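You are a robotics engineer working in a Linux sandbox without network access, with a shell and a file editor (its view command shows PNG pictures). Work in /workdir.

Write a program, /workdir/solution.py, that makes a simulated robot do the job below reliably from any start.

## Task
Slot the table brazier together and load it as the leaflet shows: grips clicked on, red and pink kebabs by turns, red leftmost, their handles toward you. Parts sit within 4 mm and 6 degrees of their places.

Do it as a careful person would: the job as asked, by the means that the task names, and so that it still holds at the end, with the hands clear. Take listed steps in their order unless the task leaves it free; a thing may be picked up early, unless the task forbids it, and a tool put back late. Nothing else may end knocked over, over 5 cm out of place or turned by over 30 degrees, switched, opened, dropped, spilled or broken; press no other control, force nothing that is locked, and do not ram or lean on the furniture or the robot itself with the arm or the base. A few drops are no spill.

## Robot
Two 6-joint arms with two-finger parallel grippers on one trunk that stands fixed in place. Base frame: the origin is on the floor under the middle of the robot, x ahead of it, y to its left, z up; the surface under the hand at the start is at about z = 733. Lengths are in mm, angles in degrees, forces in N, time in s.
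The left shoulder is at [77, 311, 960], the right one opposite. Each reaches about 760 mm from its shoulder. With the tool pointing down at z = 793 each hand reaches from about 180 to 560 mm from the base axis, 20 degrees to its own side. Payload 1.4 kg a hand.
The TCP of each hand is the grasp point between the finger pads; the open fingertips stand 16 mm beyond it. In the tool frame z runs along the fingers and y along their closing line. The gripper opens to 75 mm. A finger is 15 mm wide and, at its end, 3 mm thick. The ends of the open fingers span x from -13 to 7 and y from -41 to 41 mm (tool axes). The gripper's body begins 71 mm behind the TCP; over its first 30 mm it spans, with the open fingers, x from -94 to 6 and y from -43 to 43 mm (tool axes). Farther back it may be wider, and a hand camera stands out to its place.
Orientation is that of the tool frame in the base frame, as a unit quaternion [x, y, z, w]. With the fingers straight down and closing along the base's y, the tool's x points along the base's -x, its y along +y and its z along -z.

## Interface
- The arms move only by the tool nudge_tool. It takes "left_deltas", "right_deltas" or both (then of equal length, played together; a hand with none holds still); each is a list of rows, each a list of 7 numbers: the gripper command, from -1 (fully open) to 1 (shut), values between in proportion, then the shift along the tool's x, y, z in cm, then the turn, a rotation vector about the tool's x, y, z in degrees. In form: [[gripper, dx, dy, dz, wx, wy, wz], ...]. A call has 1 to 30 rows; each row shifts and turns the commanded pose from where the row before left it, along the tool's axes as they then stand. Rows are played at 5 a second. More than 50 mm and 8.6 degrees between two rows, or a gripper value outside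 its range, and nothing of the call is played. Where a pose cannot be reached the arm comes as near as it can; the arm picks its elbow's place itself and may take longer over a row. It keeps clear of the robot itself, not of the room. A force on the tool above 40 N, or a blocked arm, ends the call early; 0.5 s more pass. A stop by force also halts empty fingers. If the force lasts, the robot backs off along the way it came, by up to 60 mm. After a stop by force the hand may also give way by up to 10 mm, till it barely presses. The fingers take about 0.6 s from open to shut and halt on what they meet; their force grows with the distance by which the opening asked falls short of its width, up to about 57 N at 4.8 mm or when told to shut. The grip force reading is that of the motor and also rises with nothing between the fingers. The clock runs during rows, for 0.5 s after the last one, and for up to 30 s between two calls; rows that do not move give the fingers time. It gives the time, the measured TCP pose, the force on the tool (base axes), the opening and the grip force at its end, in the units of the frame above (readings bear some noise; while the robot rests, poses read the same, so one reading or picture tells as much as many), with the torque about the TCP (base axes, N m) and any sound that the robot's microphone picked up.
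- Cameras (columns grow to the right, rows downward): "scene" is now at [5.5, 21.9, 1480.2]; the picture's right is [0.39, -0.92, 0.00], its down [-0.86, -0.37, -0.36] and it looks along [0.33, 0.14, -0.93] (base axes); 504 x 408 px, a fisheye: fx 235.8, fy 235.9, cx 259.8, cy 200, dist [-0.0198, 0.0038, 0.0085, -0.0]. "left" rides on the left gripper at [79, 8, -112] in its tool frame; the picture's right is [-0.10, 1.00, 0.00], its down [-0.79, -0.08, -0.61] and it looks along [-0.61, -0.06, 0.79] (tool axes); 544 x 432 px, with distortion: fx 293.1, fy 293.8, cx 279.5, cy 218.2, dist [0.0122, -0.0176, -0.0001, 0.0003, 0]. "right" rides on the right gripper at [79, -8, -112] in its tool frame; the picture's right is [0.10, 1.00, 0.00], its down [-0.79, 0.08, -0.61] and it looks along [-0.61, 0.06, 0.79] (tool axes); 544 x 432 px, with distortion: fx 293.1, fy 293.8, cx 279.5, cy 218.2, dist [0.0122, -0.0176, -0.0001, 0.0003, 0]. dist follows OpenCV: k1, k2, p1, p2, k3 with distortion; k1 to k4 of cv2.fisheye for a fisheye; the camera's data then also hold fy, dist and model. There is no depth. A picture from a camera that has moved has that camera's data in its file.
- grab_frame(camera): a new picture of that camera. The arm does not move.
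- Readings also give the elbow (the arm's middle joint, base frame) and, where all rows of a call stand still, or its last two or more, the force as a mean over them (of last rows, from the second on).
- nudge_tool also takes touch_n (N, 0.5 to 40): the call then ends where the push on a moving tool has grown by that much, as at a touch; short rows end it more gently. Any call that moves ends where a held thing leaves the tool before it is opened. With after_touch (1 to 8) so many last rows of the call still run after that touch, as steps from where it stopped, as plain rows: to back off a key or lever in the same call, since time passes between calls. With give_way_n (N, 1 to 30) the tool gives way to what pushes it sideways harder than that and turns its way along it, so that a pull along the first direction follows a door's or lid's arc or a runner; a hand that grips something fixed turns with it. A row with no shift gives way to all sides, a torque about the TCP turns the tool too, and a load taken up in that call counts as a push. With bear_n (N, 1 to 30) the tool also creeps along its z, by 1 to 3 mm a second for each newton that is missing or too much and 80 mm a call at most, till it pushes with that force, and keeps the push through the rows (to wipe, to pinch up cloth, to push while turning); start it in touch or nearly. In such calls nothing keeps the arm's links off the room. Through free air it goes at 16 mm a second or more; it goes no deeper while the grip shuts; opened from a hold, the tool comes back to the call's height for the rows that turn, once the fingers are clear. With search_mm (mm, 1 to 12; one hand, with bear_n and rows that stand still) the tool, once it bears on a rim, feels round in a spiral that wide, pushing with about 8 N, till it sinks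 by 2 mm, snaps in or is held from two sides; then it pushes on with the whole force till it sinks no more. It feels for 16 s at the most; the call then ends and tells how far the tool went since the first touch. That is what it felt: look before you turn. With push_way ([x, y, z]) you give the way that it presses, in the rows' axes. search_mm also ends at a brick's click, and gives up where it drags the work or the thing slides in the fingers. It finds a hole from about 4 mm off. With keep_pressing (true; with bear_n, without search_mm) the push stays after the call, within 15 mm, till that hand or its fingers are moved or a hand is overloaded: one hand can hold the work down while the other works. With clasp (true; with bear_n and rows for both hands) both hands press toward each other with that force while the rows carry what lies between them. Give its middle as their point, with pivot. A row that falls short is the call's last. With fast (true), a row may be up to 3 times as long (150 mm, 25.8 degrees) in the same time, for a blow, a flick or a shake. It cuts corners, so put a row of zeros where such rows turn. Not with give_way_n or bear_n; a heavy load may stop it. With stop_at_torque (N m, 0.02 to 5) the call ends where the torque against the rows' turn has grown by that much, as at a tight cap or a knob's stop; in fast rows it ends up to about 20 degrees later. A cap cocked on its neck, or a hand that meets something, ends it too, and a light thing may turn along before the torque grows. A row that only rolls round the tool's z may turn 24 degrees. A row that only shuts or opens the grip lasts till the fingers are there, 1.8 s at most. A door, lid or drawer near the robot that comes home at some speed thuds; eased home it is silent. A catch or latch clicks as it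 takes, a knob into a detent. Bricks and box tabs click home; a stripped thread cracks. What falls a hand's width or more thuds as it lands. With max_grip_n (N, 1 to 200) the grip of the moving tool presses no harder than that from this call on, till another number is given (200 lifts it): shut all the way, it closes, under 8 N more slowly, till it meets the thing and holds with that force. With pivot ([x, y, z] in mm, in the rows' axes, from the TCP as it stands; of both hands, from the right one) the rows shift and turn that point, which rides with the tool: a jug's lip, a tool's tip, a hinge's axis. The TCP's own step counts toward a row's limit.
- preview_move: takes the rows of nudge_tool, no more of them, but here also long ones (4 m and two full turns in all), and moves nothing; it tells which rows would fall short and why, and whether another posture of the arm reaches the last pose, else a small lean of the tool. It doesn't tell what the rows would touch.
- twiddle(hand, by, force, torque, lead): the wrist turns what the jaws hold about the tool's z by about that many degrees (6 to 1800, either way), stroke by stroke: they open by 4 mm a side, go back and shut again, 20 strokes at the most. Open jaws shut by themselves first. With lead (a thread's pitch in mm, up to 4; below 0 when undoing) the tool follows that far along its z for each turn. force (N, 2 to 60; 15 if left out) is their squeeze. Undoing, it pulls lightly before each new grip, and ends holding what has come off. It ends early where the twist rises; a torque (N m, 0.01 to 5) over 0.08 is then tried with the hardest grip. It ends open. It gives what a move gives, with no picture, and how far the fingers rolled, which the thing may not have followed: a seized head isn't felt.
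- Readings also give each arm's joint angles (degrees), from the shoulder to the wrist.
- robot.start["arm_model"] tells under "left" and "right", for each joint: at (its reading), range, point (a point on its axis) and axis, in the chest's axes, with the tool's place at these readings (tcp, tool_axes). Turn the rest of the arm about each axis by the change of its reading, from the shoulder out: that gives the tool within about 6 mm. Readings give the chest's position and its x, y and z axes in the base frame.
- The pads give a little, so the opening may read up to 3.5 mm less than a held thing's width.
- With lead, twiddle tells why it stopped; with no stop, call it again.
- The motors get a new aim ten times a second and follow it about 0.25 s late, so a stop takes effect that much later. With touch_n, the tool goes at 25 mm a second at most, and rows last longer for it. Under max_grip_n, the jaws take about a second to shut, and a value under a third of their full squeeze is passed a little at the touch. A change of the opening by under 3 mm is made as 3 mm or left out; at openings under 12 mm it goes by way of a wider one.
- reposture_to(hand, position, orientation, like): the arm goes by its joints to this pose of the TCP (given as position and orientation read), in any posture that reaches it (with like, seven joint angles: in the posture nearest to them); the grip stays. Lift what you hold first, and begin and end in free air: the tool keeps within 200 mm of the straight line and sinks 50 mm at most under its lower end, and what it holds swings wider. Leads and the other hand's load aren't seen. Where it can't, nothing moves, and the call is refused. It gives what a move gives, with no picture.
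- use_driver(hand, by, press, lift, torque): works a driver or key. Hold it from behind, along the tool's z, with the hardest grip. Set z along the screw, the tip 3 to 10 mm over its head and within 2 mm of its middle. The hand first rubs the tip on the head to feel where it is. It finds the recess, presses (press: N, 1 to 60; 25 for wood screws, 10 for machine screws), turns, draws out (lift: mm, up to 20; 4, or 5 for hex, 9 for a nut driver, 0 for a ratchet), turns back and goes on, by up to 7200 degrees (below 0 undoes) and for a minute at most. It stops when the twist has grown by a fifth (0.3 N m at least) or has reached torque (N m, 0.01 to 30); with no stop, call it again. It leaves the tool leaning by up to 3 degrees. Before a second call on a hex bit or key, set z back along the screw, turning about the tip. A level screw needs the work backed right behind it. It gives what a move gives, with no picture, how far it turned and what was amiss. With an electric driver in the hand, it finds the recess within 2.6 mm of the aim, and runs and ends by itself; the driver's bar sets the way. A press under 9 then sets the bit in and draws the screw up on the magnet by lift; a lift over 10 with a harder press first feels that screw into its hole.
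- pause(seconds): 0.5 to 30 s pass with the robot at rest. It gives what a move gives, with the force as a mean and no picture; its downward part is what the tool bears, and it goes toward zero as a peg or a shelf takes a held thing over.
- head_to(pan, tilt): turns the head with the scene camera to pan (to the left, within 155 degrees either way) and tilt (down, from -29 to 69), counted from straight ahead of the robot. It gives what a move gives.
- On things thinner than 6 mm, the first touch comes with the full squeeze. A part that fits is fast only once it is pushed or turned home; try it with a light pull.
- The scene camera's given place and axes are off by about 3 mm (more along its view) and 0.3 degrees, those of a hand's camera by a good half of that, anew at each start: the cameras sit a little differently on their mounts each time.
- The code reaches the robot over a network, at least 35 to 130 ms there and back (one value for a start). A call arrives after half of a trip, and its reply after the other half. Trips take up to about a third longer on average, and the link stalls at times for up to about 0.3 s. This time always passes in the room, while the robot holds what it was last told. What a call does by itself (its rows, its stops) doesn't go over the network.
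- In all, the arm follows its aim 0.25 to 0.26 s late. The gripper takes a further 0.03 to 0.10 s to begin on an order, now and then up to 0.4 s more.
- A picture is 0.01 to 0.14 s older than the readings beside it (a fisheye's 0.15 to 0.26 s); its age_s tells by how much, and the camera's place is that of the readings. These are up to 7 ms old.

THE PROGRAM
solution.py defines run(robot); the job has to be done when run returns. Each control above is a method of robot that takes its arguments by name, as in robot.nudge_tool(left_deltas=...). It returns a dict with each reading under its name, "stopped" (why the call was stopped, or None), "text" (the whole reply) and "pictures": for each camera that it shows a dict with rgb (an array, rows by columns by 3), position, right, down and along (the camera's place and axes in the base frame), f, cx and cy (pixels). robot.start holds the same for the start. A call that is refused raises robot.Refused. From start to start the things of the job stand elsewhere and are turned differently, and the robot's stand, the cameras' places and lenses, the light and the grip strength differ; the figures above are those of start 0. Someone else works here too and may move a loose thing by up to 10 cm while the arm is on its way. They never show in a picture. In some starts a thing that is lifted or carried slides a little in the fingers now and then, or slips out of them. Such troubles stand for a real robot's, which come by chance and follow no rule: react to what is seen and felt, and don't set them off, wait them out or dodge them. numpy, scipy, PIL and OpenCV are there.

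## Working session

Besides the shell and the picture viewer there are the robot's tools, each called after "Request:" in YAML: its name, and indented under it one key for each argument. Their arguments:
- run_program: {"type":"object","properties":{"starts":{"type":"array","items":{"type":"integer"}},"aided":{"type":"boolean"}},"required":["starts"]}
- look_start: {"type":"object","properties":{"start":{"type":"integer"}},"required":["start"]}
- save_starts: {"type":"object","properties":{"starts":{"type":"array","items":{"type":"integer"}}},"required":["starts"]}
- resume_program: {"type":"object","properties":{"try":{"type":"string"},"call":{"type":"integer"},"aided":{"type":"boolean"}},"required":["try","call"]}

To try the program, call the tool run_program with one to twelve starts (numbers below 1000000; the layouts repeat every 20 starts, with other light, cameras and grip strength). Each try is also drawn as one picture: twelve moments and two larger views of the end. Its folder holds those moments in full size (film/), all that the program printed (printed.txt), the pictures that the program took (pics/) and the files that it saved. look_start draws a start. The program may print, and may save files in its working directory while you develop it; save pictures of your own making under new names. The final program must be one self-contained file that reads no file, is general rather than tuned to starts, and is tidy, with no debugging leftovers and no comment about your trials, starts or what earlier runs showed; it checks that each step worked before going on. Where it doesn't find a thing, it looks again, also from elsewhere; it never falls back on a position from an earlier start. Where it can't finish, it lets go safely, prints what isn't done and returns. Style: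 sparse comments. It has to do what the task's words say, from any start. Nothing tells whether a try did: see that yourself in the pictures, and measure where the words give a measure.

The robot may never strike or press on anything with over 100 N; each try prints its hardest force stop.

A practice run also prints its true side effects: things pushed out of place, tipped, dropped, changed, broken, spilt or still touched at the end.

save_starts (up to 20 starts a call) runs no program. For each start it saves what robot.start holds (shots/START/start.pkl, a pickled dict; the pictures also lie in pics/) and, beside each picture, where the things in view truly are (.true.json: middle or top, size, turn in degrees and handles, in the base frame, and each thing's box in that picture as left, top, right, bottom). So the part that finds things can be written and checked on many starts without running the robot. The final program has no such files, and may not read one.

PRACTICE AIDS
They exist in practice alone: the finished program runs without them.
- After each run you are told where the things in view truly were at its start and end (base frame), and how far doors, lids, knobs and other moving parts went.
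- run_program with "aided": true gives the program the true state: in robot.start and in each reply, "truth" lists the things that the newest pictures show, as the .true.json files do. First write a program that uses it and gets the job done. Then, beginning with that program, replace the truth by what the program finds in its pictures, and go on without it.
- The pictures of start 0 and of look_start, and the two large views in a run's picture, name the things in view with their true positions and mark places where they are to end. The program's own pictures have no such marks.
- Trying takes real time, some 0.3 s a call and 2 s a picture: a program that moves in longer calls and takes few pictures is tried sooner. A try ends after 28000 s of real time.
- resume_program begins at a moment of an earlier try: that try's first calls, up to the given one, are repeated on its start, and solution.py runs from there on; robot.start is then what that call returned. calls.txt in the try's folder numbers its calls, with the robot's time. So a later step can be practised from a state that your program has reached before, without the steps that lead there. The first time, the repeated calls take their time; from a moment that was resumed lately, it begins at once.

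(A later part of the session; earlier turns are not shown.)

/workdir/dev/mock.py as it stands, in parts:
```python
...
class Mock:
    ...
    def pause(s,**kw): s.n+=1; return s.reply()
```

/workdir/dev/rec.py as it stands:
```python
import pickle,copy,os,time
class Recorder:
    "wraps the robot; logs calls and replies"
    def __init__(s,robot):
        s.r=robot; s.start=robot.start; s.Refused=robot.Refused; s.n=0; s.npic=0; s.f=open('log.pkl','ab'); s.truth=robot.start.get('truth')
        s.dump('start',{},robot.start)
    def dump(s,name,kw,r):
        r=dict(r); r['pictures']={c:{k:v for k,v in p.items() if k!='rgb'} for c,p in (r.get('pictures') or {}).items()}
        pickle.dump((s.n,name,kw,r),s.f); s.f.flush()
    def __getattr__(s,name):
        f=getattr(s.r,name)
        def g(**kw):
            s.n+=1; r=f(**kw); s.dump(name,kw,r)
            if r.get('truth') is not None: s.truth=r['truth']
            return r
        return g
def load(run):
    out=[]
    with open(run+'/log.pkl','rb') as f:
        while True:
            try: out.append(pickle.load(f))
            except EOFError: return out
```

```bash
cd /workdir; cat src/i_handling.py
```

```text
from h_grasps import *  # DEV


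# ---------------------------------------------------------------- handling

FREE = 9


def hidden(found):
    return found.seen <= 5


def shows(found):
    return found.ok and not hidden(found)


def lengthwise(name, sigma):
    """The doubt about how far a skewer reaches; none for other things."""
    return [sigma * ("kebab" in name), 0, 0, 0, 0, 0]


class Handler(Finder):
    """Picks things up, passes them from hand to hand and puts them down."""

    def __init__(self, robot):
        super().__init__(robot)
        self.grasp, self.placed, self.missed = {}, {}, []

    def slack(self, name):
        hand = self.belief.things[name].parent
        if hand not in HANDS:
            return super().slack(name)
        rock = 0.3 if self.grasp[hand].style == "flat" and "plate" in name else 1.5
        return [4, 0.5, 4, rock, 8, rock], self.belief.pose(hand)

    def grips(self, hand, g, leeway):
        squeezes = not g.shut or self.reply[hand + "_gripper_force"] > 0.8
        return squeezes and self.belief.opening[hand] > max(g.width - leeway, 1)

    def play(self, hand, commands, **options):
        """Also notices when a part has slipped out of the fingers."""
        B, stopped = self.belief, super().play(hand, commands, **options)
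        if stopped and B.held(hand):
            self.take(self.robot.pause(seconds=1.5))
        for holder, name in [(holder, name) for holder in HANDS for name in B.held(holder) if name != "base"]:
            if not self.grips(holder, self.grasp[holder], 8):
                self.give_up_on(name)
                self.relax(holder)
                raise Setback(f"{name} has slipped out of the fingers")
        return stopped

    def observe(self, camera, focus=(), extra=3):
        """A hand that holds a skewer by the meat looks along it, so its picture doesn't tell how far it reaches."""
        B, fits = self.belief, super().observe(camera, focus, extra)
        for name in B.held(camera):
            g = self.grasp[camera]
            if "kebab" in name and g.style == "edge":
                pinched = shift(*g.held[:3, 3])
                B.loosen(name, lengthwise(name, 20))
                B.constrain(name, camera, inv(g.held) @ pinched, [4, 99, 99, 99, 99, 99], pinched)
        return fits

    def confirm(self, name, *cameras):
        """Makes sure by the first camera that shows it well that the thing is where it is believed to be."""
        if not any(shows(self.observe(camera, [name])[name]) for camera in cameras):
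            raise Lost(name)

    def find_in_hand(self, name, view, least=0.5):
        """Finds a held thing that may have slid or swung round between the fingers. Returns whether it did."""
        B, trials = self.belief, [(least, self.belief)]
        tool, shots = B.pose(B.things[name].parent), [SimpleNamespace(view=view, joints=B.joints)]
        for angle, drop in [*itertools.product(span(75, 15), [0]), *itertools.product(span(15, 15), [18, 36])]:
            trial = copy.deepcopy(B)
            trial.things[name].local = shift(*-drop * tool[2, :3] * (1, 0, 1)) @ turn("y", angle) @ B.things[name].local
            trial.loosen(name, [8, 1, 8, 3, 12, 3], tool)
            trials.append((recall(trial, shots, name) - abs(angle) / 700, trial))
            note("swung", angle, drop, round(trials[-1][0], 2), to_vector(trial.relative(name, B.things[name].parent, self.grasp[B.things[name].parent].held)[0]))  # DEV
        return adopt_best(B, trials) > least

    def close_on(self, hand, name, g):
        B = self.belief
        width = self.jaws(hand, g.shut, g.force)
        note("closed", width, self.reply[hand + "_gripper_force"], to_vector(B.relative(name, hand, g.pose)[0]))  # DEV
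        if not self.grips(hand, g, 6) or width > g.width + (13 if g.style == "skew" else 4):
            self.jaws(hand, g.opening, g.force)
            return False
        B.attach(name, hand)
        self.grasp[hand] = g
        if g.style == "skew":
            B.put(name, KINDS[name], inv(g.held), [0.01] * 6, hand)
            B.loosen(name, [3, 0.5, 2.5, 3, 4, 1], B.pose(hand))
        else:
            B.things[name].local = B.things[name].local @ g.pose @ inv(g.held)
            B.loosen(name, [0.7, 4, 0.7, 4, 1, 4], B.pose(hand))
            B.constrain(name, hand, np.eye(4), [99, 0.3, 99, 3 if g.style == "edge" else 0.4, 99, 0.6], g.held)
        return True

    def let_go(self, hand, name, parent=None, resting=True):
        self.belief.attach(name, parent)
        if resting:
            self.relax(hand)
        self.jaws(hand, self.grasp[hand].opening, self.grasp[hand].force)
        self.trim[hand] = np.zeros(6)

    def seize(self, hand, name, g):
        """Looks at the thing from above, goes down and shuts the fingers on it."""
        B = self.belief

        def over(height, depth=-g.run):
            return shift(z=height) @ B.pose(name) @ g.pose @ shift(z=depth)

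        high = max(headroom(B, name, B.pose(name), over(0)), 20)
        self.missed.append((hand, name, g.pose))
        self.park(OTHER[hand])
        self.jaws(hand, g.opening)
        for _ in range(3):
            self.go(hand, over(high))
            found = self.observe(hand, [name])[name]
            if hidden(found):
                found = self.observe("scene", [name])[name]
            if not (found.ok or hidden(found)):
                raise Lost(name)
            if gap(B.pose(hand), over(high))[0] < 8:
                break
        self.settle(hand, over(high), 2)
        self.glide(hand, over(0), 70)
        if gap(B.pose(hand), over(0))[0] < 7:
            self.settle(hand, over(0), 1.5)
            self.glide(hand, over(0, g.push), 40, contact=True)
        note("at grasp", self.lag(hand))  # DEV
        if gap(B.pose(hand), over(0, 0))[0] > 6 + g.push or not self.close_on(hand, name, g):
            self.glide(hand, over(max((B.pose(hand) - over(0))[2, 3], 0)))
            self.glide(hand, over(high))
            raise Setback(f"missed {name}")
        self.missed.pop()

    def pick(self, hand, name, g):
        B = self.belief
        self.seize(hand, name, g)
        T, self.origin[name] = B.pose(hand), B.pose(name)
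        self.fallen.pop(name, None)
        if self.glide(hand, shift(z=max(headroom(B, name, B.pose(name), T), g.lift)) @ T, 50):
            raise Setback(f"{name} did not come along")
        self.confirm(name, hand, "scene")
        if KINDS[name] in ON_EDGE:
            settle_blade(B, [SimpleNamespace(view=self.view, joints=B.joints)], name, 0.1)
        note("in hand", B.opening[hand], to_vector(B.relative(name, hand, g.held)[0]), B.on_edge or "")  # DEV

    def meeting(self, giver, name, choices, costs):
        """A pose in the air at which the other hand can take the thing, and its grasp there; or None."""
        B, taker = self.belief, OTHER[giver]
        local = B.relative(name, giver)[0]
        costs = taking_costs(giver, self.grasp[giver], local, choices, costs)
        usable = [k for k in np.argsort(costs)[:24] if np.isfinite(costs[k])]
        joints = self.rng.uniform((-70, 0, 0, -20, -70, -110), (10, 0, 0, 100, 70, 110), (1500, 6))
        tools = forward(giver, joints * (SIDE[giver], 1, 1, 1, 1, 1))
        tools[:, :3, 3] = self.rng.uniform((320, -90, 920), (470, 130, 1030), (len(tools), 3))
        spare = B.solve(giver, tools @ shift(z=-40))[1]
        spare = np.minimum(spare, B.solve(giver, tools)[1])
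        tools, spare = tools[spare > 8], spare[spare > 8]
        taking = tools[:, None] @ local @ choices.pose[usable]
        theirs = np.minimum(B.solve(taker, taking)[1], B.solve(taker, taking @ shift(z=-55))[1])
        spare = np.minimum(spare[:, None], theirs)
        cost = np.where(spare > 8, 40 / spare, np.inf) + costs[usable]
        cost += 1.5 * (tools[:, None, 2, 2] + taking[..., 2, 2])
        before = dict(B.joints)
        try:
            for i, k in zip(*np.unravel_index(np.argsort(cost, None)[:80], cost.shape)):
                g = choices[usable[k]]
                B.joints[giver] = B.solve(giver, tools[i])[0]
                both = np.array([taking[i, k], taking[i, k] @ shift(z=-55)])
                if (np.isfinite(cost[i, k]) and clearance(B, giver, tools[i], ignore=[taker]) > 25
                        and clearance(B, taker, both, g.opening, [name, giver]).min() > 25
                        and clearance(B, taker, both, g.opening, [name]).min() > 6):
                    return tools[i], g
        finally:
            B.joints.update(before)
        return None

    def hand_over(self, giver, name, T, g):
        B, taker = self.belief, OTHER[giver]

        def before(distance):
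            return B.pose(name) @ g.pose @ shift(z=-distance)

        self.park(taker)
        self.go(giver, T)
        self.confirm(name, giver, "scene")
        self.jaws(taker, g.opening)
        self.go(taker, before(55))
        self.confirm(name, taker, giver)
        self.glide(taker, before(42), 60, within=2)
        self.observe(taker, [name])
        self.settle(taker, before(42), 2)
        self.glide(taker, before(0), 50, contact=True)
        note("taking", self.lag(taker))  # DEV
        if not self.close_on(taker, name, g):
            self.glide(taker, B.pose(taker) @ shift(z=-55))
            raise Setback(f"missed {name}")
        self.follow(taker, [B.joints[taker]], contact=True)
        self.relax(giver)
        self.jaws(giver, self.grasp[giver].opening)
        self.glide(giver, B.pose(giver) @ shift(z=-40))
        self.park(giver)
        self.confirm(name, taker, "scene")

    def press(self, hand):
        """Pushes straight down, harder and harder, till a snap has been heard."""
        for force in (6, 12, 18, 24, 29, 33):
            if "snap" in self.heard or self.bear(hand, force):
                break
        if self.belief.pressing[hand]:
            self.bear(hand, 0.0)
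        return "snap" in self.heard

    def bear(self, hand, force):
        self.belief.pressing[hand] = force
        note("press", force, to_vector(self.belief.pose(hand)), self.lag(hand), self.reply[hand + "_wrist_force"])  # DEV
        return self.follow(hand, [self.aim[hand]], contact=True)

    def lower(self, hand, name, T):
        """Sets the held thing down at T, outside the brazier."""
        B = self.belief

        def over(height):
            return shift(z=height) @ T @ inv(B.relative(name, hand)[0])

        self.park(OTHER[hand])
        self.go(hand, over(50))
        self.observe(hand, [name])
        self.glide(hand, over(10), 60, within=2)
        self.glide(hand, over(-1), 40, contact=True)
        if (B.pose(name) - T)[2, 3] > 4:
            raise Setback(f"{name} does not reach the table")
        self.let_go(hand, name)
        enter(B, name, B.things[name].kind, settled(B.shape(name), T), 3)
        self.glide(hand, shift(z=60) @ B.pose(hand))
        self.confirm(name, hand, "scene")

    def misfit(self, name, place):
        return to_vector(inv(place.pose) @ self.belief.relative(name, place.on)[0])

    def slide_along(self, hand, name, place, within):
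        """Shifts the held part on its seat, the ways that this leaves it free, till it lies as it should."""
        B = self.belief
        for _ in range(3):
            excess = self.misfit(name, place)[:3] * np.equal(place.stage.play[:3], FREE)
            if norm(excess) > within:
                note("along", self.misfit(name, place))  # DEV
                back = shift(*-0.8 * B.pose(name)[:3, :3] @ excess)
                self.glide(hand, back @ B.true_tool(hand, self.aim[hand]), 30, contact=True)

    def compare(self, name, other, cameras):
        """Measures where the held thing is against another, in pictures from several sides."""
        views, fits = [], []
        for camera in cameras:
            found = self.observe(camera, [name, other])
            part = found[name]
            if views and camera in HANDS and part.seen > 20 and part.quality < 0.66:
                if self.find_in_hand(name, self.view, max(part.quality, 0.5)):
                    part.moved = part.ok = True
                if not part.ok:
                    raise Lost(name)
            # Whatever seems to have moved has to agree with the earlier pictures as well.
            for view in views * (part.moved or found[other].moved):
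                fit(self.belief, view, [name])
                fit(self.belief, view, [other])
                self.explain(view)
            fits.append(part)
            views.append(self.view)
        if not any(map(shows, fits)):
            raise Lost(name)

    def put(self, hand, name, place):
        """Lowers the held thing into its place and lets go."""
        B, helper, stage = self.belief, OTHER[hand], place.stage
        focus = [name, place.on]

        def over(height, aside=(0, 0)):
            seat = B.pose(place.on) @ place.pose @ shift(*aside) @ place.slant
            return shift(z=height) @ seat @ inv(B.relative(name, hand)[0])

        def dips(aside):
            self.glide(hand, over(stage.entry + 4, aside), 40, within=0.6)
            self.glide(hand, over(stage.entry - stage.dip, aside), 25, contact=True)
            note("dip", aside, self.misfit(name, place), self.lag(hand))  # DEV
            return self.misfit(name, place)[2] < stage.entry - 0.6 * stage.dip

        self.park(helper)
        self.go(hand, over(stage.rise))
        if place.on != "base":
            B.loosen(place.on, [0.2, 0.2, 0.2, 0.7, 0.1, 0.1])
        support = self.observe(hand, focus)[place.on]
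        if support.seen > 8 and not support.ok:
            self.confirm("base", "scene")
        self.settle(hand, over(stage.rise), 3)
        B.loosen(name, [1, 0.2, 1, 0.2, 1, 0.2], B.pose(hand))
        mouth = carry(B.pose(place.on) @ place.pose, [(B.shape(name).middle[0], 0, stage.entry)])
        H = B.relative(name, place.on)[1]
        posted = any(self.aim_camera(helper, mouth, focus, H, (190, far), margin)
                     for far, margin in ((320, 45), (380, 45), (380, 34)))
        cameras, trim = [hand, helper if posted else "scene"], self.trim[hand]
        if stage.kind == "side_plate":
            # The hand's own camera sees it only from its edge, and would not show how it has slid.
            self.compare(name, place.on, cameras)
        for _ in range(3):
            self.trim[hand] = trim
            self.glide(hand, over(stage.entry + 8), 60, within=2)
            note("blind", self.misfit(name, place))  # DEV
            self.compare(name, place.on, cameras)
            note("mouth", self.misfit(name, place), B.spread(name, place.on))  # DEV
            self.heard = ""
            if not stage.dip:
                self.settle(hand, over(stage.entry + 8), 0.8)
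            elif not any(map(dips, stage.hops)):
                continue
            if place.on != "base":
                # The support rocks in its sockets; the part takes it along to where it stands upright.
                B.put(place.on, KINDS[place.on], self.placed[place.on].pose, [0.5] * 6, "base")
            halt = max(stage.halt, stage.rails - lowest(hand, over(0)[None], np.array([40.0]))[0])
            if stage.halt:
                self.glide(hand, over(halt), 40)
                self.observe(hand, [name])
                note("halt", halt, self.misfit(name, place))  # DEV
                self.settle(hand, over(halt), 0.8)
                note("halt", self.misfit(name, place))  # DEV
            for height in stage.steps:
                self.glide(hand, over(height), 40, contact=True)
                if self.misfit(name, place)[2] > height + 7:
                    break
            if stage.kind == "end_plate":
                # It would go down beside its sockets just as well.
                self.observe(hand, focus)
            if "kebab" in name:
                self.slide_along(hand, name, place, 1.5)
            _, beside, short = self.misfit(name, place)[:3] - place.slant[:3, 3]
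            note("down", self.misfit(name, place), self.lag(hand))  # DEV
            home = short < stage.safe and abs(beside) < stage.play[1] + 4
            if "snap" in self.heard or home and (not stage.snap or self.press(hand)):
                break
        else:
            self.glide(hand, over(stage.rise))
            raise Setback(f"{name} does not go in")
        self.let_go(hand, name, "base", bool(stage.steps))
        self.placed[name] = place
        B.things[name].local = B.things[name].local @ inv(place.slant)
        sinking = [1, 1, 2 + max(short, 0), 2, 2, 1]
        B.loosen(name, np.add(sinking, lengthwise(name, 2)))
        B.constrain(name, place.on, place.pose, stage.play)
        rise = max(headroom(B, name, B.pose(name), B.pose(hand)) + 10, stage.rise / 2)
        aside = 1.3 * (B.pose(name) @ place.slant)[:2, 2] * rise
        self.glide(hand, shift(*aside, rise) @ B.pose(hand), 70)
        found = self.observe(cameras[-1], [name])[name]
        if found.seen > 25 and not found.ok:
            B.loosen(name, sinking)
            raise Lost(name)
        if not shows(found):
            self.confirm(name, hand, "scene")
        note("placed", self.misfit(name, place))  # DEV
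```

```bash
cd /workdir; cat dev/t96.py; ls runs/089_start337 | head; head -5 runs/089_start337/calls.txt; ls runs/089_start337/pics | wc -l
```

```text
import sys,glob,numpy as np
from rec import load
run=glob.glob(f'/workdir/runs/{sys.argv[1]}*')[0]; lo,hi=int(sys.argv[2]),int(sys.argv[3])
for n,name,kw,r in load(run):
    if lo<=n<=hi and name!='grab_frame':
        h='left' if 'left_deltas' in kw else 'right'
        rows=kw.get(h+'_deltas',[[0]])
        print(n,name[:5],h[0],len(rows),'g%.2f'%rows[0][0],{k:v for k,v in kw.items() if 'deltas' not in k},r[h+'_position'],'w',r[h+'_grip_width'],'gf',r[h+'_gripper_force'],'F',r[h+'_wrist_force'],r['stopped'] or '',r.get('heard') or '')
calls.txt
film
film.png
pics
printed.txt
solution.py
1 3.0 s nudge_tool
2 6.0 s nudge_tool
3 7.2 s head_to
4 7.3 s grab_frame
5 17.2 s nudge_tool
354
```

```bash
cd /workdir; cat dev/show.py; ls runs/089_start337/pics | grep png | tail -100 | tr '\n' ' '; echo; sed -n '430,520p' runs/089_start337/calls.txt | tr '\n' ';'
```

```text
# show.py RUN n1 n2 ... [-s scale] [-c cols] [-b (prior)] [-r raw]
from draw import *
import pickle,sys,glob
a=sys.argv[1:]; opt=lambda k,d:(type(d)(a.pop(a.index(k)+1)),a.remove(k))[0] if k in a else d
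sc=opt('-s',1.0); cols=opt('-c',3); crop=opt('-x',''); flags=[x for x in a if x[0]=='-']; a=[x for x in a if x[0]!='-']
run=sorted(glob.glob(f'/workdir/runs/*{a[0]}*'))[-1]; ims=[]
for n in a[1:]:
    c,p,b0,B,txt=pickle.load(open(f'{run}/obs/{n}.pk','rb'))
    if '-b' in flags: B=pickle.loads(b0)
    from hook import up; up(B)
    if '-r' in flags: B.things={'x':SimpleNamespace(kind='grip',parent=None,local=np.eye(4))}; B.renew(('x',),[1]*6)
    ims.append(overlay(B,View(c,p),list(B.things),scale=sc,text=f'{n} {txt}',crop=[int(x) for x in crop.split(',')] if crop else None))
sheet(ims,min(cols,len(ims)),'/workdir/v/o.png')
296_left.png 301_left.png 302_right.png 307_left.png 310_right.png 311_left.png 315_left.png 322_left.png 325_left.png 331_left.png 334_left.png 339_left.png 341_left.png 345_left.png 346_right.png 351_left.png 357_right.png 360_right.png 362_right.png 365_right.png 367_right.png 370_right.png 376_right.png 378_right.png 385_right.png 388_right.png 393_right.png 395_right.png 398_left.png 400_left.png 409_left.png 411_left.png 414_left.png 415_right.png 427_right.png 432_right.png 438_right.png 440_right.png 446_right.png 451_left.png 457_left.png 459_left.png 462_right.png 464_right.png 472_right.png 474_right.png 478_right.png 479_left.png 511_right.png 512_left.png 542_left.png 546_left.png 552_left.png 554_left.png 557_left.png 558_right.png 564_right.png 568_right.png 573_right.png 575_right.png 579_right.png 580_left.png 587_left.png 591_right.png 596_right.png 598_right.png 601_right.png 602_left.png 608_left.png 613_right.png 624_scene.png 627_right.png 632_right.png 634_right.png 638_right.png 639_left.png 644_left.png 648_right.png 659_scene.png 662_right.png 668_right.png 670_right.png 673_right.png 674_left.png 679_left.png 683_right.png 697_scene.png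 700_right.png 711_scene.png 714_right.png 724_scene.png 727_right.png 737_scene.png 740_right.png 751_scene.png 754_right.png 765_scene.png 768_right.png 779_scene.png 782_right.png 
430 754.2 s nudge_tool;431 756.0 s nudge_tool;432 756.0 s grab_frame;433 756.5 s grab_frame;434 757.9 s nudge_tool;435 758.9 s nudge_tool;436 760.0 s nudge_tool;437 761.2 s nudge_tool;438 762.1 s nudge_tool;439 763.1 s nudge_tool;440 764.2 s nudge_tool;441 765.4 s nudge_tool;442 766.5 s nudge_tool;443 767.5 s nudge_tool;444 768.5 s nudge_tool;445 769.4 s nudge_tool;446 770.6 s nudge_tool;447 771.8 s nudge_tool;448 772.9 s nudge_tool;449 774.1 s nudge_tool;450 775.0 s nudge_tool;451 776.2 s nudge_tool;452 777.4 s nudge_tool;453 778.4 s nudge_tool;454 779.4 s nudge_tool;455 780.4 s nudge_tool;456 782.1 s nudge_tool;457 783.3 s nudge_tool;458 784.2 s nudge_tool;459 785.2 s nudge_tool;460 786.3 s nudge_tool;461 787.5 s nudge_tool;462 788.5 s nudge_tool;463 789.6 s nudge_tool;464 790.8 s nudge_tool;465 790.8 s grab_frame;466 791.3 s grab_frame;467 792.5 s nudge_tool;468 793.4 s nudge_tool;469 794.4 s nudge_tool;470 795.3 s nudge_tool;471 796.5 s nudge_tool;472 797.7 s nudge_tool;473 798.6 s nudge_tool;474 799.6 s nudge_tool;475 800.7 s nudge_tool;476 801.9 s nudge_tool;477 803.1 s nudge_tool;478 804.2 s nudge_tool;479 805.2 s nudge_tool;480 806.1 s nudge_tool;481 807.1 s nudge_tool;482 808.2 s nudge_tool;483 809.4 s nudge_tool;484 810.4 s nudge_tool;485 811.3 s nudge_tool;486 812.3 s nudge_tool;487 814.0 s nudge_tool;488 815.2 s nudge_tool;489 816.2 s nudge_tool;490 817.1 s nudge_tool;491 818.1 s nudge_tool;492 819.2 s nudge_tool;493 820.6 s nudge_tool;494 822.6 s nudge_tool;495 822.6 s grab_frame;496 827.3 s nudge_tool;497 828.3 s nudge_tool;498 832.2 s nudge_tool;499 832.2 s grab_frame;500 833.6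 s nudge_tool;501 834.8 s nudge_tool;502 837.0 s nudge_tool;503 838.9 s nudge_tool;504 839.0 s grab_frame;505 843.7 s nudge_tool;506 843.8 s grab_frame;507 849.3 s nudge_tool;508 851.0 s nudge_tool;509 851.1 s grab_frame;510 851.4 s grab_frame;511 852.6 s nudge_tool;512 854.4 s nudge_tool;513 855.5 s nudge_tool;514 856.5 s nudge_tool;515 858.5 s nudge_tool;516 858.5 s grab_frame;517 862.2 s nudge_tool;518 863.0 s nudge_tool;519 866.9 s nudge_tool;520 867.0 s grab_frame;
```

```bash
cd /workdir; cat src/f_motion.py
```

```text
from e_search import *  # DEV


# ---------------------------------------------------------------- motion

class Setback(Exception):
    """A step did not work out; the job looks again and retries."""


class Lost(Setback):
    """A thing is not where it was believed to be."""

    def __init__(self, name):
        super().__init__(f"lost sight of {name}")
        self.name = name


PARKED = dict(left=np.linspace((56, -25, 28, 80, 0, 0), (41, 20, -12, 75, 0, 0), 6),
              right=np.linspace((-42, -25, 28, 80, 0, 0), (-27, 20, -12, 75, 0, 0), 6))
JOINT_FRICTION = np.array([0.03, 0.24, 0.08, 0.22, 0.24, 0.26])
JOINT_GIVE = np.array([0.17, 0.17, 0.17, 4.0, 4.0, 4.0])


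def inside(shape, points, reach=60.0):
    """Distance of points from a shape, both in its frame; exact only below `reach`."""
    flat = points.reshape(-1, 3).astype(np.float32)
    out = np.full(len(flat), reach, np.float32)
    near = np.flatnonzero(((flat > shape.corners.min(0) - reach) & (flat < shape.corners.max(0) + reach)).all(1))
    if len(near):
        planes, ends, flat = shape.planes.astype(np.float32), np.cumsum(shape.counts), flat[near].T
        heights = [(planes[a:b, :3] @ flat + planes[a:b, 3:]).max(0) for a, b in zip(ends - shape.counts, ends)]
        out[near] = np.minimum(np.min(heights, 0), reach)
    return out.reshape(points.shape[:-1])


def distance_to(belief, names, points, reach=60.0):
    flat = points.reshape(-1, 3).astype(np.float32)
    low, high, out = flat.min(0), flat.max(0), np.full(len(flat), reach, np.float32)
    for name in names:
        T, s = belief.pose(name), belief.shape(name)
        middle = carry(T, [s.middle])[0]
        if norm(middle - np.clip(middle, low, high)) < s.radius + reach:
            T = inv(T).astype(np.float32)
            out = np.minimum(out, inside(s, flat @ T[:3, :3].T + T[:3, 3], reach))
    return out.reshape(points.shape[:-1])


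def body_room(points):
    """Distance of points from the robot's trunk, deck and shoulders, less the margin that the arms keep."""
    x, y, z = np.moveaxis(points, -1, 0)
    deck = np.max([x - DECK[0] - 15, np.abs(y) - DECK[1] - 12, z - DECK[2] + 8], 0)
    return np.min([np.hypot(x + 10, y) - 90, deck, np.maximum(np.hypot(x - 75, np.abs(y) - 300) - 54, z - 1000)], 0)


def clearance(belief, hand, tools, opening=None, ignore=(), loads=None, reach=40.0, sink=0.0):
    """Least distance of the hand, its arm and what it holds from everything else, for each tool pose."""
    if loads is None:
        loads = {name: belief.relative(name, hand)[0] for name in belief.held(hand)}
    shape = hand_shape(hand, round(belief.opening[hand] if opening is None else opening))
    skin = np.vstack([shape.skin] + [carry(T, belief.shape(name).skin) for name, T in loads.items()])
    points = carry(tools, skin)
    names = [n for n in list(belief.things) + [OTHER[hand]] if n not in ignore and n not in loads]
    sparse, own, (right, left) = points[..., ::5, :], arm_spheres(hand, tools), belief.fence
    as_read = carry(forward(hand, belief.solve(hand, tools)[0]), np.vstack([shape.corners, skin[::7]]))
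    gaps = [distance_to(belief, names, points, reach), points[..., 2] - belief.floor + sink * (skin[:, 2] > -20),
            body_room(as_read), body_room(own[..., 6:, :]) - ARM_RADII[6:] + 10,
            sparse[..., 1] - right, left - sparse[..., 1], own[..., 1] - ARM_RADII - right,
            distance_to(belief, names, own, reach + 55) - ARM_RADII, own[..., 2] - ARM_RADII - TABLE,
            norm(sparse[..., None, :] - own[..., None, :2, :]).min(-1) - 35]
    if reach < 20:
        theirs = np.vstack([carry(belief.pose(name), belief.shape(name).skin) for name in names])
        theirs = theirs[norm(theirs[:, None] - tools[..., :3, 3].reshape(-1, 3)[::7]).min(1) < 200]
        gaps += [inside(shape, carry(inv(tools), theirs), reach)] * (len(theirs) > 0)
    if OTHER[hand] not in ignore:
        other = arm_spheres(OTHER[hand], belief.pose(OTHER[hand]))
        gaps += [(norm(sparse[..., None, :] - other) - ARM_RADII).min(-1),
                 (norm(own[..., None, :] - other) - ARM_RADII - ARM_RADII[:, None]).min(-1)]
    return np.min([g.min(-1) for g in gaps], 0)


def effort(hand, a, b):
    """Roughly the seconds that a move between two sets of joint angles takes."""
    A, B = forward(hand, a), forward(hand, b)
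    return np.maximum(norm(A[..., :3, 3] - B[..., :3, 3]) / 200, norm(a - b) / 45)


def plan_path(belief, hand, goal, margin=22.0):
    """Motor angles from here to the goal by a lazy roadmap search, or None."""
    start = belief.joints[hand]
    ends = belief.true_tool(hand, np.array([start, goal]))
    room = clearance(belief, hand, ends)

    def free(joints):
        tools = belief.true_tool(hand, joints)
        away = norm(tools[:, None, :3, 3] - ends[:, :3, 3])
        needed = np.minimum(margin, (room - 2.5 + 0.12 * away).min(1))
        return clearance(belief, hand, tools, reach=margin + 5) >= needed

    def joined(a, b):
        path = np.linspace(a, b, int(effort(hand, a, b) * 12) + 3)[1:-1]
        return free(path[::3]).all() and free(path).all()

    if joined(start, goal):
        return [goal]
    rng = np.random.default_rng(1)
    for count in (60, 250):
        share = np.r_[np.zeros(4), np.ones(4), np.clip(rng.uniform(-0.2, 1.2, count), 0, 1)]
        offsets = np.c_[rng.normal(-20, 50, count), rng.normal(0, 50, count), rng.uniform(0, 220, count)]
        offsets = np.vstack([np.outer([30, 60, 100, 150] * 2, UP), offsets])
        tilts = np.vstack([np.zeros((8, 6)), np.c_[np.zeros((count, 3)), rng.normal(0, count / 15 + 8, (count, 3))]])
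        tools = shift(*offsets.T) @ belief.true_tool(hand, start + share[:, None] * (goal - start)) @ from_vector(tilts)
        nodes, spare = belief.solve(hand, tools)
        nodes = nodes[spare > 2]
        nodes = np.vstack([start, goal, nodes[free(nodes)] if len(nodes) else nodes])
        cost = effort(hand, nodes[:, None], nodes[None]) + 0.3
        cost[0, 1] = cost[1, 0] = np.inf
        checked = set()
        while len(checked) < 150:
            length, before = dijkstra(np.where(np.isfinite(cost), cost, 0), indices=1, return_predecessors=True)
            if not np.isfinite(length[0]):
                break
            route = [0]
            while route[-1] != 1:
                route.append(before[route[-1]])
            for i, j in zip(route, route[1:]):
                if (i, j) not in checked:
                    checked.add((i, j))
                    if not joined(nodes[i], nodes[j]):
                        cost[i, j] = cost[j, i] = np.inf
                        break
            else:
                return list(nodes[route[1:]])
    return None


class Rig:
    """The robot's arms and cameras, tied to the belief."""

    def __init__(self, robot):
        self.robot, self.belief, self.heard = robot, Belief(), ""
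        self.tool, self.lens, self.aim, self.command, self.drag, self.trim, self.asked = ({} for _ in range(7))
        self.take(robot.start)
        for camera, picture in robot.start["pictures"].items():
            self.mount(camera, picture)
        for hand in HANDS:
            self.aim[hand] = self.command[hand] = self.belief.joints[hand]
            self.drag[hand], self.trim[hand], self.asked[hand] = np.zeros(6), np.zeros(6), 75.0

    def take(self, reply):
        self.reply = reply
        self.heard += str(reply.get("heard") or "")
        for hand in HANDS:
            T = shift(*reply[hand + "_position"])
            T[:3, :3] = Rotation.from_quat(reply[hand + "_orientation"]).as_matrix()
            self.tool[hand] = T
            self.belief.read(hand, T, reply[hand + "_grip_width"])
        return reply

    def mount(self, camera, picture):
        C = frame(picture["right"], picture["down"], picture["along"], picture["position"])
        C[:3, :3] = Rotation.from_matrix(C[:3, :3]).as_matrix()
        if camera in HANDS:
            C = inv(self.tool[camera]) @ C
            if norm(C[:3, 3] - CAMERA_PLACE[camera]) < 4:
                C[:3, 3] = CAMERA_PLACE[camera]
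        self.belief.mounts[camera], self.lens[camera] = C, View(camera, picture)

    def picture(self, camera):
        picture = self.robot.grab_frame(camera=camera)["pictures"][camera]
        if camera not in HANDS:
            self.mount(camera, picture)
        return View(camera, picture)

    def play(self, hand, commands, **options):
        """Sends the steps between commanded motor angles as rows. Returns why the move was stopped, or None."""
        far, angle = gap(forward(hand, commands[:-1]), forward(hand, commands[1:]))
        counts = np.maximum(far / 47, angle / 8).astype(int) + 1
        pieces = [np.linspace(a, b, n, False) for a, b, n in zip(commands, commands[1:], counts)]
        poses = forward(hand, np.vstack(pieces + [commands[-1]]))
        steps = to_vector(inv(poses[:-1]) @ poses[1:]) * (0.1, 0.1, 0.1, 1, 1, 1)
        rows = np.c_[np.full(len(steps), 1 - self.asked[hand] / 37.5), steps].tolist()
        for k in range(0, len(rows), 30):
            try:
                reply = self.take(self.robot.nudge_tool(**{hand + "_deltas": rows[k:k + 30]}, **options))
                stopped = reply["stopped"] or "out of reach" * ("out of reach" in reply["text"])
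            except self.robot.Refused:
                stopped = "refused"
            if stopped:
                self.take_over(hand)
                return stopped
        return None

    def take_over(self, hand):
        """Goes on from where the robot itself has left the hand."""
        self.aim[hand], self.trim[hand] = self.belief.joints[hand], np.zeros(6)
        self.command[hand] = self.aim[hand] + self.lead(hand, self.aim[hand]) + self.drag[hand]

    def lead(self, hand, joints):
        """What the command needs beyond the motor angles to bear the load."""
        return self.trim[hand] - JOINT_GIVE * self.belief.torques(hand, joints, links=False)

    def follow(self, hand, path, speed=220.0, contact=False, **options):
        """Moves through motor angles, leading each joint by its friction. In contact the lag is kept."""
        knots = [self.aim[hand]] + list(path)
        dense = np.vstack([np.linspace(a, b, 30)[k > 0:] for k, (a, b) in enumerate(zip(knots, knots[1:]))])
        tools = forward(hand, dense)
        far, angle = gap(tools[:-1], tools[1:])
        rows = np.r_[0, np.cumsum(np.maximum(far / (speed / 5), angle / min(7.0, speed / 15)) + 1e-6)]
        steps = np.ones(int(rows[-1]) + 1)
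        if len(steps) > 2:
            steps = np.r_[0.5, steps, 0.4]
        marks = np.r_[0, np.cumsum(steps), steps.sum()] * rows[-1] / steps.sum()
        joints = np.column_stack([np.interp(marks, rows, column) for column in dense.T])
        drags = [self.drag[hand]]
        for step in np.diff(joints, axis=0):
            drags.append(np.clip(drags[-1] + 4 * step, -JOINT_FRICTION, JOINT_FRICTION))
        commands = joints + drags + self.lead(hand, joints)
        commands[0] = self.command[hand]
        commands[1:] = np.clip(commands[1:], *LIMITS)
        self.aim[hand], self.drag[hand], self.command[hand] = joints[-1], drags[-1], commands[-1]
        stopped = self.play(hand, commands, **options)
        if not contact and not stopped:
            miss = 0.75 * (self.aim[hand] - self.belief.joints[hand])
            self.aim[hand] = self.aim[hand] - miss
            if self.belief.held(hand):
                self.trim[hand] = self.trim[hand] + miss
            else:
                self.command[hand] = self.command[hand] - miss
        return stopped

    def relax(self, hand):
        """Ends all pushing and bearing, so that the hand stays put when it lets go."""
        self.aim[hand], self.trim[hand], self.drag[hand] = self.belief.joints[hand], np.zeros(6), np.zeros(6)
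        self.play(hand, np.linspace(self.command[hand], self.aim[hand], 4))
        self.command[hand] = self.aim[hand]

    def lag(self, hand):
        """How far the tool stands from where it was sent."""
        return self.tool[hand][:3, 3] - forward(hand, self.aim[hand])[:3, 3]

    def settle(self, hand, T, within=1.2, tries=3):
        """Takes out what the soft joints leave between the tool and T."""
        for _ in range(tries):
            A = self.belief.pose(hand)
            if max(norm((A - T)[:3, 3] * (1, 1, 0.5)), 2 * gap(A, T)[1]) < within:
                break
            if self.follow(hand, [self.belief.solve(hand, T)[0]], 60):
                raise Setback("the hand met something")

    def travel(self, hand, goal, margin=22.0):
        """Free move around everything, to motor angles."""
        if norm(goal - self.belief.joints[hand]) < 0.3:
            return
        path = plan_path(self.belief, hand, goal, margin)
        if path is None:
            raise Setback("no way there")
        if self.follow(hand, path, 150 if self.belief.held(hand) else 220):
            raise Setback("the move was stopped")
        if gap(self.tool[hand], forward(hand, goal))[0] > 20:
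            raise Setback("the arm fell short")

    def go(self, hand, T, margin=22.0):
        goal, spare = self.belief.solve(hand, T)
        if spare < 0:
            raise Setback("out of reach")
        self.travel(hand, goal, margin)

    def parking(self, hand):
        """Motor angles out of the way; farther from the shoulder if what the hand holds needs the room."""
        room = clearance(self.belief, hand, self.belief.true_tool(hand, PARKED[hand]), ignore=[OTHER[hand]])
        return PARKED[hand][np.argmax(np.minimum(room, 30)) if self.belief.held(hand) else 0]

    def park(self, hand):
        """Takes the hand out of the way. The other one goes first if it hems this one in."""
        goal = self.parking(hand)
        if norm(goal - self.belief.joints[hand]) > 4:
            if plan_path(self.belief, hand, goal) is None:
                self.travel(OTHER[hand], self.parking(OTHER[hand]))
            self.travel(hand, goal)

    def glide(self, hand, T, speed=80.0, within=None, **options):
        """Straight move. Returns why it was stopped, or None."""
        A = self.belief.true_tool(hand, self.aim[hand])
        step = to_vector(inv(A) @ T)
        shares = np.linspace(0, 1, int(norm(step[:3]) / 15 + norm(step[3:]) / 6) + 2)[1:]
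        path, spare = self.belief.solve(hand, A @ from_vector(shares[:, None] * step))
        if spare.min() < -1.5:
            raise Setback("out of reach")
        stopped = self.follow(hand, path, speed, **options)
        if within and not stopped:
            self.settle(hand, T, within)
        return stopped

    def jaws(self, hand, opening, force=200):
        self.asked[hand] = float(np.clip(opening, 0, 75))
        self.play(hand, np.zeros((2, 6)), max_grip_n=force)
        return self.belief.opening[hand]
```

View /workdir/runs/089_start337/film.png

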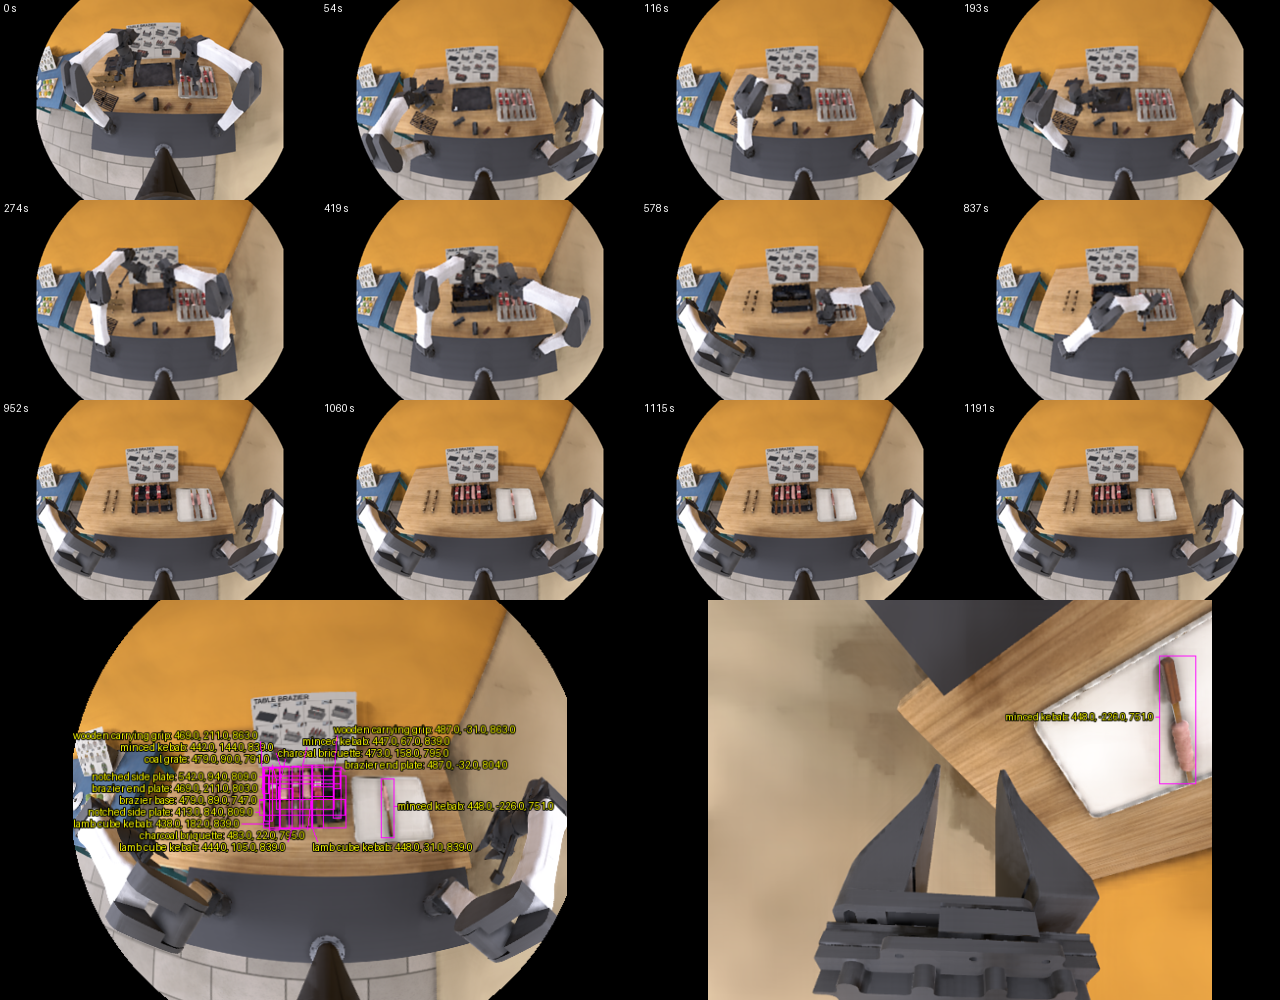

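```bash
cd /workdir; python3 - <<'EOF'
import glob,cv2,numpy as np
run='runs/089_start337'
pics=sorted(glob.glob(run+'/pics/*.png'))
calls=[l.split() for l in open(run+'/calls.txt')]
g=[c for c in calls if c[3]=='grab_frame']
pics=[p for p in pics if not p.split('/')[-1].startswith('000')]
print(len(g),len(pics))
for c,p in list(zip(g,pics))[-75:]: print(c[0],c[1],p.split('/')[-1],end='; ')
sel=[p for p in pics if 427<=int(p.split('/')[-1][:3])<=573]
ims=[]
for p in sel:
    im=cv2.resize(cv2.imread(p),(272,216)); cv2.putText(im,p.split('/')[-1],(3,14),0,0.5,(0,255,255),1); ims.append(im)
while len(ims)%6: ims.append(ims[0]*0)
cv2.imwrite('v/o.png',np.vstack([np.hstack(ims[i:i+6]) for i in range(0,len(ims),6)]))
EOF
```

```text
174 174
346 620.0 388_right.png; 351 626.0 393_right.png; 353 631.8 395_right.png; 356 637.1 398_left.png; 358 638.6 400_left.png; 366 649.8 409_left.png; 368 653.5 411_left.png; 371 660.0 414_left.png; 372 660.4 415_right.png; 384 673.1 427_right.png; 388 681.5 432_right.png; 394 688.4 438_right.png; 396 694.8 440_right.png; 402 702.3 446_right.png; 406 714.1 451_left.png; 412 721.3 457_left.png; 414 727.8 459_left.png; 417 733.3 462_right.png; 419 734.8 464_right.png; 427 746.6 472_right.png; 429 749.9 474_right.png; 432 756.0 478_right.png; 433 756.5 479_left.png; 465 790.8 511_right.png; 466 791.3 512_left.png; 495 822.6 542_left.png; 499 832.2 546_left.png; 504 839.0 552_left.png; 506 843.8 554_left.png; 509 851.1 557_left.png; 510 851.4 558_right.png; 516 858.5 564_right.png; 520 867.0 568_right.png; 525 873.8 573_right.png; 527 879.2 575_right.png; 530 884.8 579_right.png; 531 885.1 580_left.png; 538 894.2 587_left.png; 542 902.1 591_right.png; 547 908.8 596_right.png; 549 913.4 598_right.png; 552 920.3 601_right.png; 553 920.6 602_left.png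; 559 928.2 608_left.png; 563 937.2 613_right.png; 574 951.8 624_scene.png; 577 956.3 627_right.png; 582 961.8 632_right.png; 584 968.1 634_right.png; 588 974.5 638_right.png; 589 974.9 639_left.png; 594 981.6 644_left.png; 598 990.1 648_right.png; 608 1003.1 659_scene.png; 611 1007.7 662_right.png; 617 1014.3 668_right.png; 619 1019.6 670_right.png; 622 1026.9 673_right.png; 623 1027.3 674_left.png; 628 1034.0 679_left.png; 632 1043.8 683_right.png; 645 1060.0 697_scene.png; 648 1064.8 700_right.png; 659 1079.1 711_scene.png; 662 1083.9 714_right.png; 672 1097.2 724_scene.png; 675 1102.0 727_right.png; 685 1115.3 737_scene.png; 688 1119.8 740_right.png; 699 1134.1 751_scene.png; 702 1138.8 754_right.png; 713 1153.2 765_scene.png; 716 1157.8 768_right.png; 727 1171.9 779_scene.png; 730 1176.6 782_right.png; 
```

View /workdir/v/o.png

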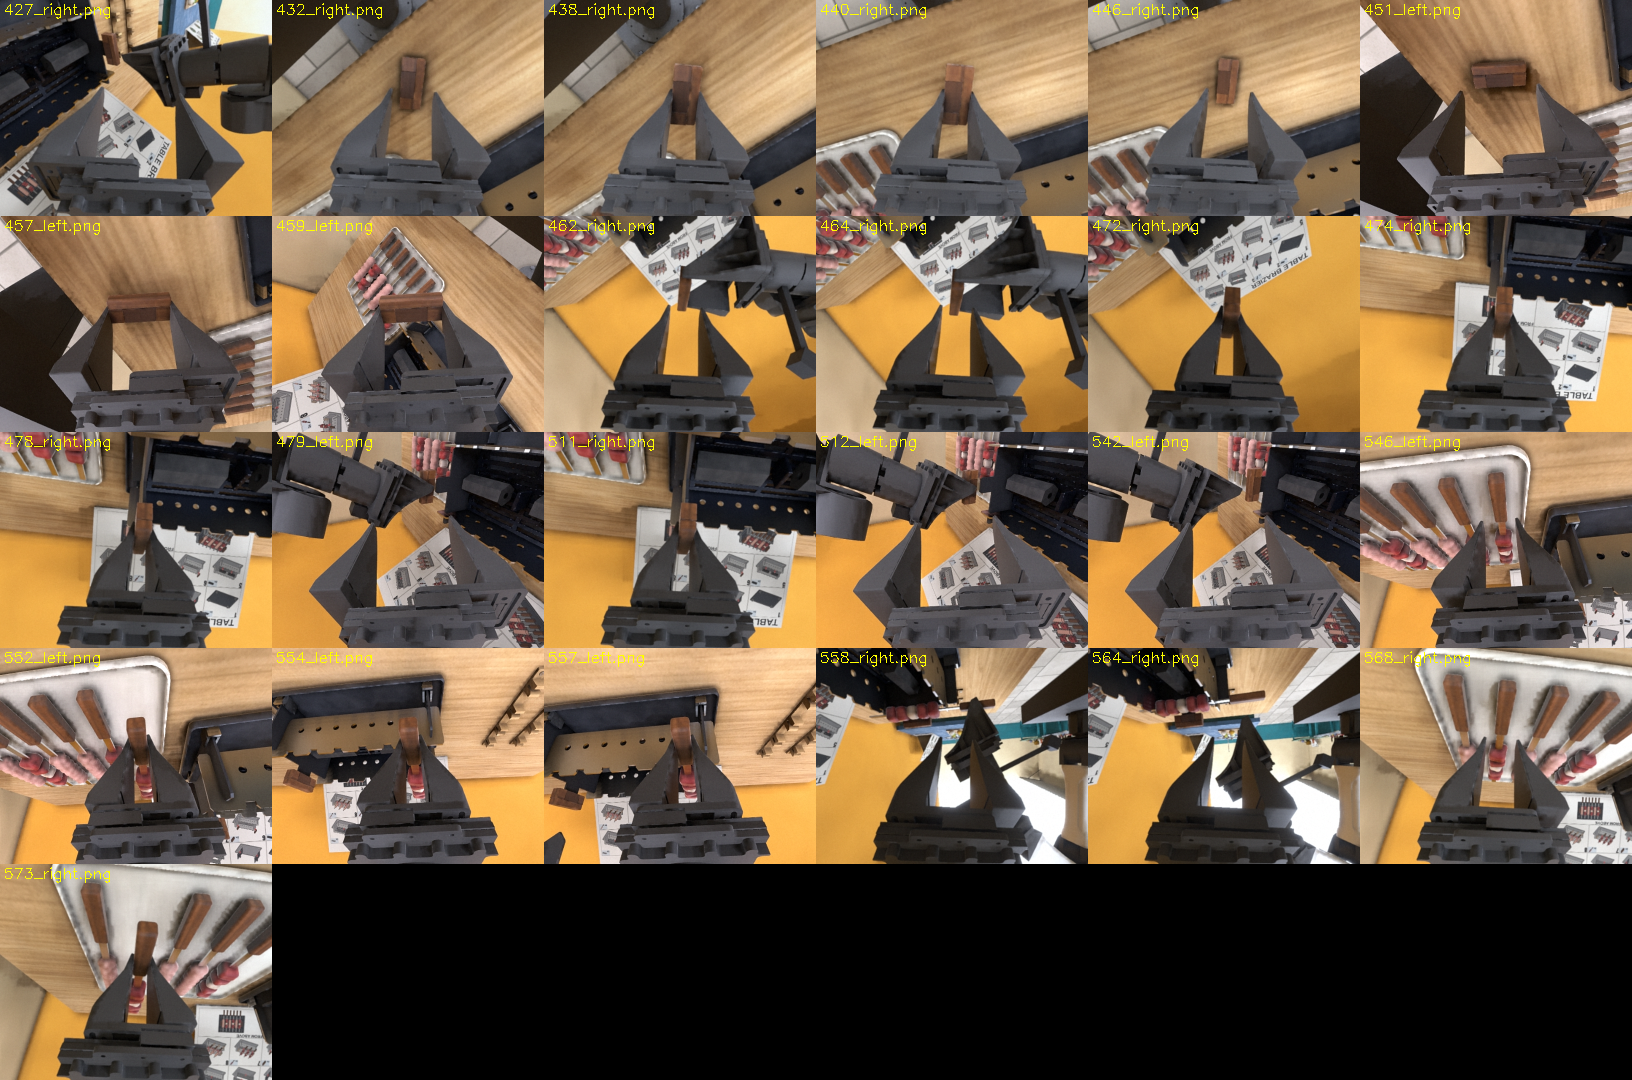

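```bash
cd /workdir; sed -n '561,660p' runs/089_start337/calls.txt | tr '\n' ';'; python3 - <<'EOF'
import glob,cv2,numpy as np
run='runs/089_start337'
sel=[run+'/pics/%s.png'%n for n in '613_right 627_right 632_right 648_right 683_right 700_right'.split()]
ims=[]
for p in sel:
    im=cv2.imread(p); cv2.putText(im,p.split('/')[-1],(3,14),0,0.5,(0,255,255),1); ims.append(im)
cv2.imwrite('v/o.png',np.vstack([np.hstack(ims[i:i+3]) for i in range(0,len(ims),3)]))
EOF
cat > solution.py <<'EOF'
def run(robot):
    r = robot.start
    print({k: v for k, v in r.items() if k.startswith("right") or k in ("stopped", "clock")})
    print(r.get("text", "")[:600])
    robot.grab_frame(camera="right")
    for _ in range(3):
        r = robot.pause(seconds=0.5)
        print(r["right_grip_width"], r["right_gripper_force"], r["right_wrist_force"], r["right_position"])
EOF
```

```text
561 933.9 s nudge_tool;562 937.1 s nudge_tool;563 937.2 s grab_frame;564 938.4 s nudge_tool;565 939.6 s nudge_tool;566 940.8 s nudge_tool;567 942.2 s nudge_tool;568 942.9 s nudge_tool;569 943.9 s nudge_tool;570 945.0 s nudge_tool;571 947.4 s nudge_tool;572 950.7 s nudge_tool;573 951.7 s head_to;574 951.8 s grab_frame;575 953.2 s nudge_tool;576 956.2 s nudge_tool;577 956.3 s grab_frame;578 957.7 s nudge_tool;579 958.8 s nudge_tool;580 959.8 s nudge_tool;581 961.8 s nudge_tool;582 961.8 s grab_frame;583 968.0 s nudge_tool;584 968.1 s grab_frame;585 969.4 s nudge_tool;586 972.7 s nudge_tool;587 974.5 s nudge_tool;588 974.5 s grab_frame;589 974.9 s grab_frame;590 977.0 s nudge_tool;591 978.3 s nudge_tool;592 979.6 s nudge_tool;593 981.6 s nudge_tool;594 981.6 s grab_frame;595 985.4 s nudge_tool;596 986.1 s nudge_tool;597 990.1 s nudge_tool;598 990.1 s grab_frame;599 991.6 s nudge_tool;600 992.7 s nudge_tool;601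 993.7 s nudge_tool;602 994.4 s nudge_tool;603 995.4 s nudge_tool;604 996.5 s nudge_tool;605 998.9 s nudge_tool;606 1002.0 s nudge_tool;607 1003.1 s head_to;608 1003.1 s grab_frame;609 1004.5 s nudge_tool;610 1007.6 s nudge_tool;611 1007.7 s grab_frame;612 1008.8 s nudge_tool;613 1010.0 s nudge_tool;614 1011.1 s nudge_tool;615 1012.1 s nudge_tool;616 1014.3 s nudge_tool;617 1014.3 s grab_frame;618 1019.6 s nudge_tool;619 1019.6 s grab_frame;620 1025.1 s nudge_tool;621 1026.9 s nudge_tool;622 1026.9 s grab_frame;623 1027.3 s grab_frame;624 1029.5 s nudge_tool;625 1030.7 s nudge_tool;626 1032.0 s nudge_tool;627 1034.0 s nudge_tool;628 1034.0 s grab_frame;629 1039.5 s nudge_tool;630 1040.2 s nudge_tool;631 1043.7 s nudge_tool;632 1043.8 s grab_frame;633 1045.0 s nudge_tool;634 1046.2 s nudge_tool;635 1047.2 s nudge_tool;636 1048.1 s nudge_tool;637 1049.3 s nudge_tool;638 1050.2 s nudge_tool;639 1051.2 s nudge_tool;640 1052.2 s nudge_tool;641 1053.3 s nudge_tool;642 1055.7 s nudge_tool;643 1058.9 s nudge_tool;644 1060.0 s head_to;645 1060.0 s grab_frame;646 1061.2 s nudge_tool;647 1064.7 s nudge_tool;648 1064.8 s grab_frame;649 1066.0 s nudge_tool;650 1067.2 s nudge_tool;651 1068.3 s nudge_tool;652 1069.3 s nudge_tool;653 1070.2 s nudge_tool;654 1071.2 s nudge_tool;655 1072.4 s nudge_tool;656 1074.7 s nudge_tool;657 1078.0 s nudge_tool;658 1079.0 s head_to;659 1079.1 s grab_frame;660 1080.4 s nudge_tool;
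```

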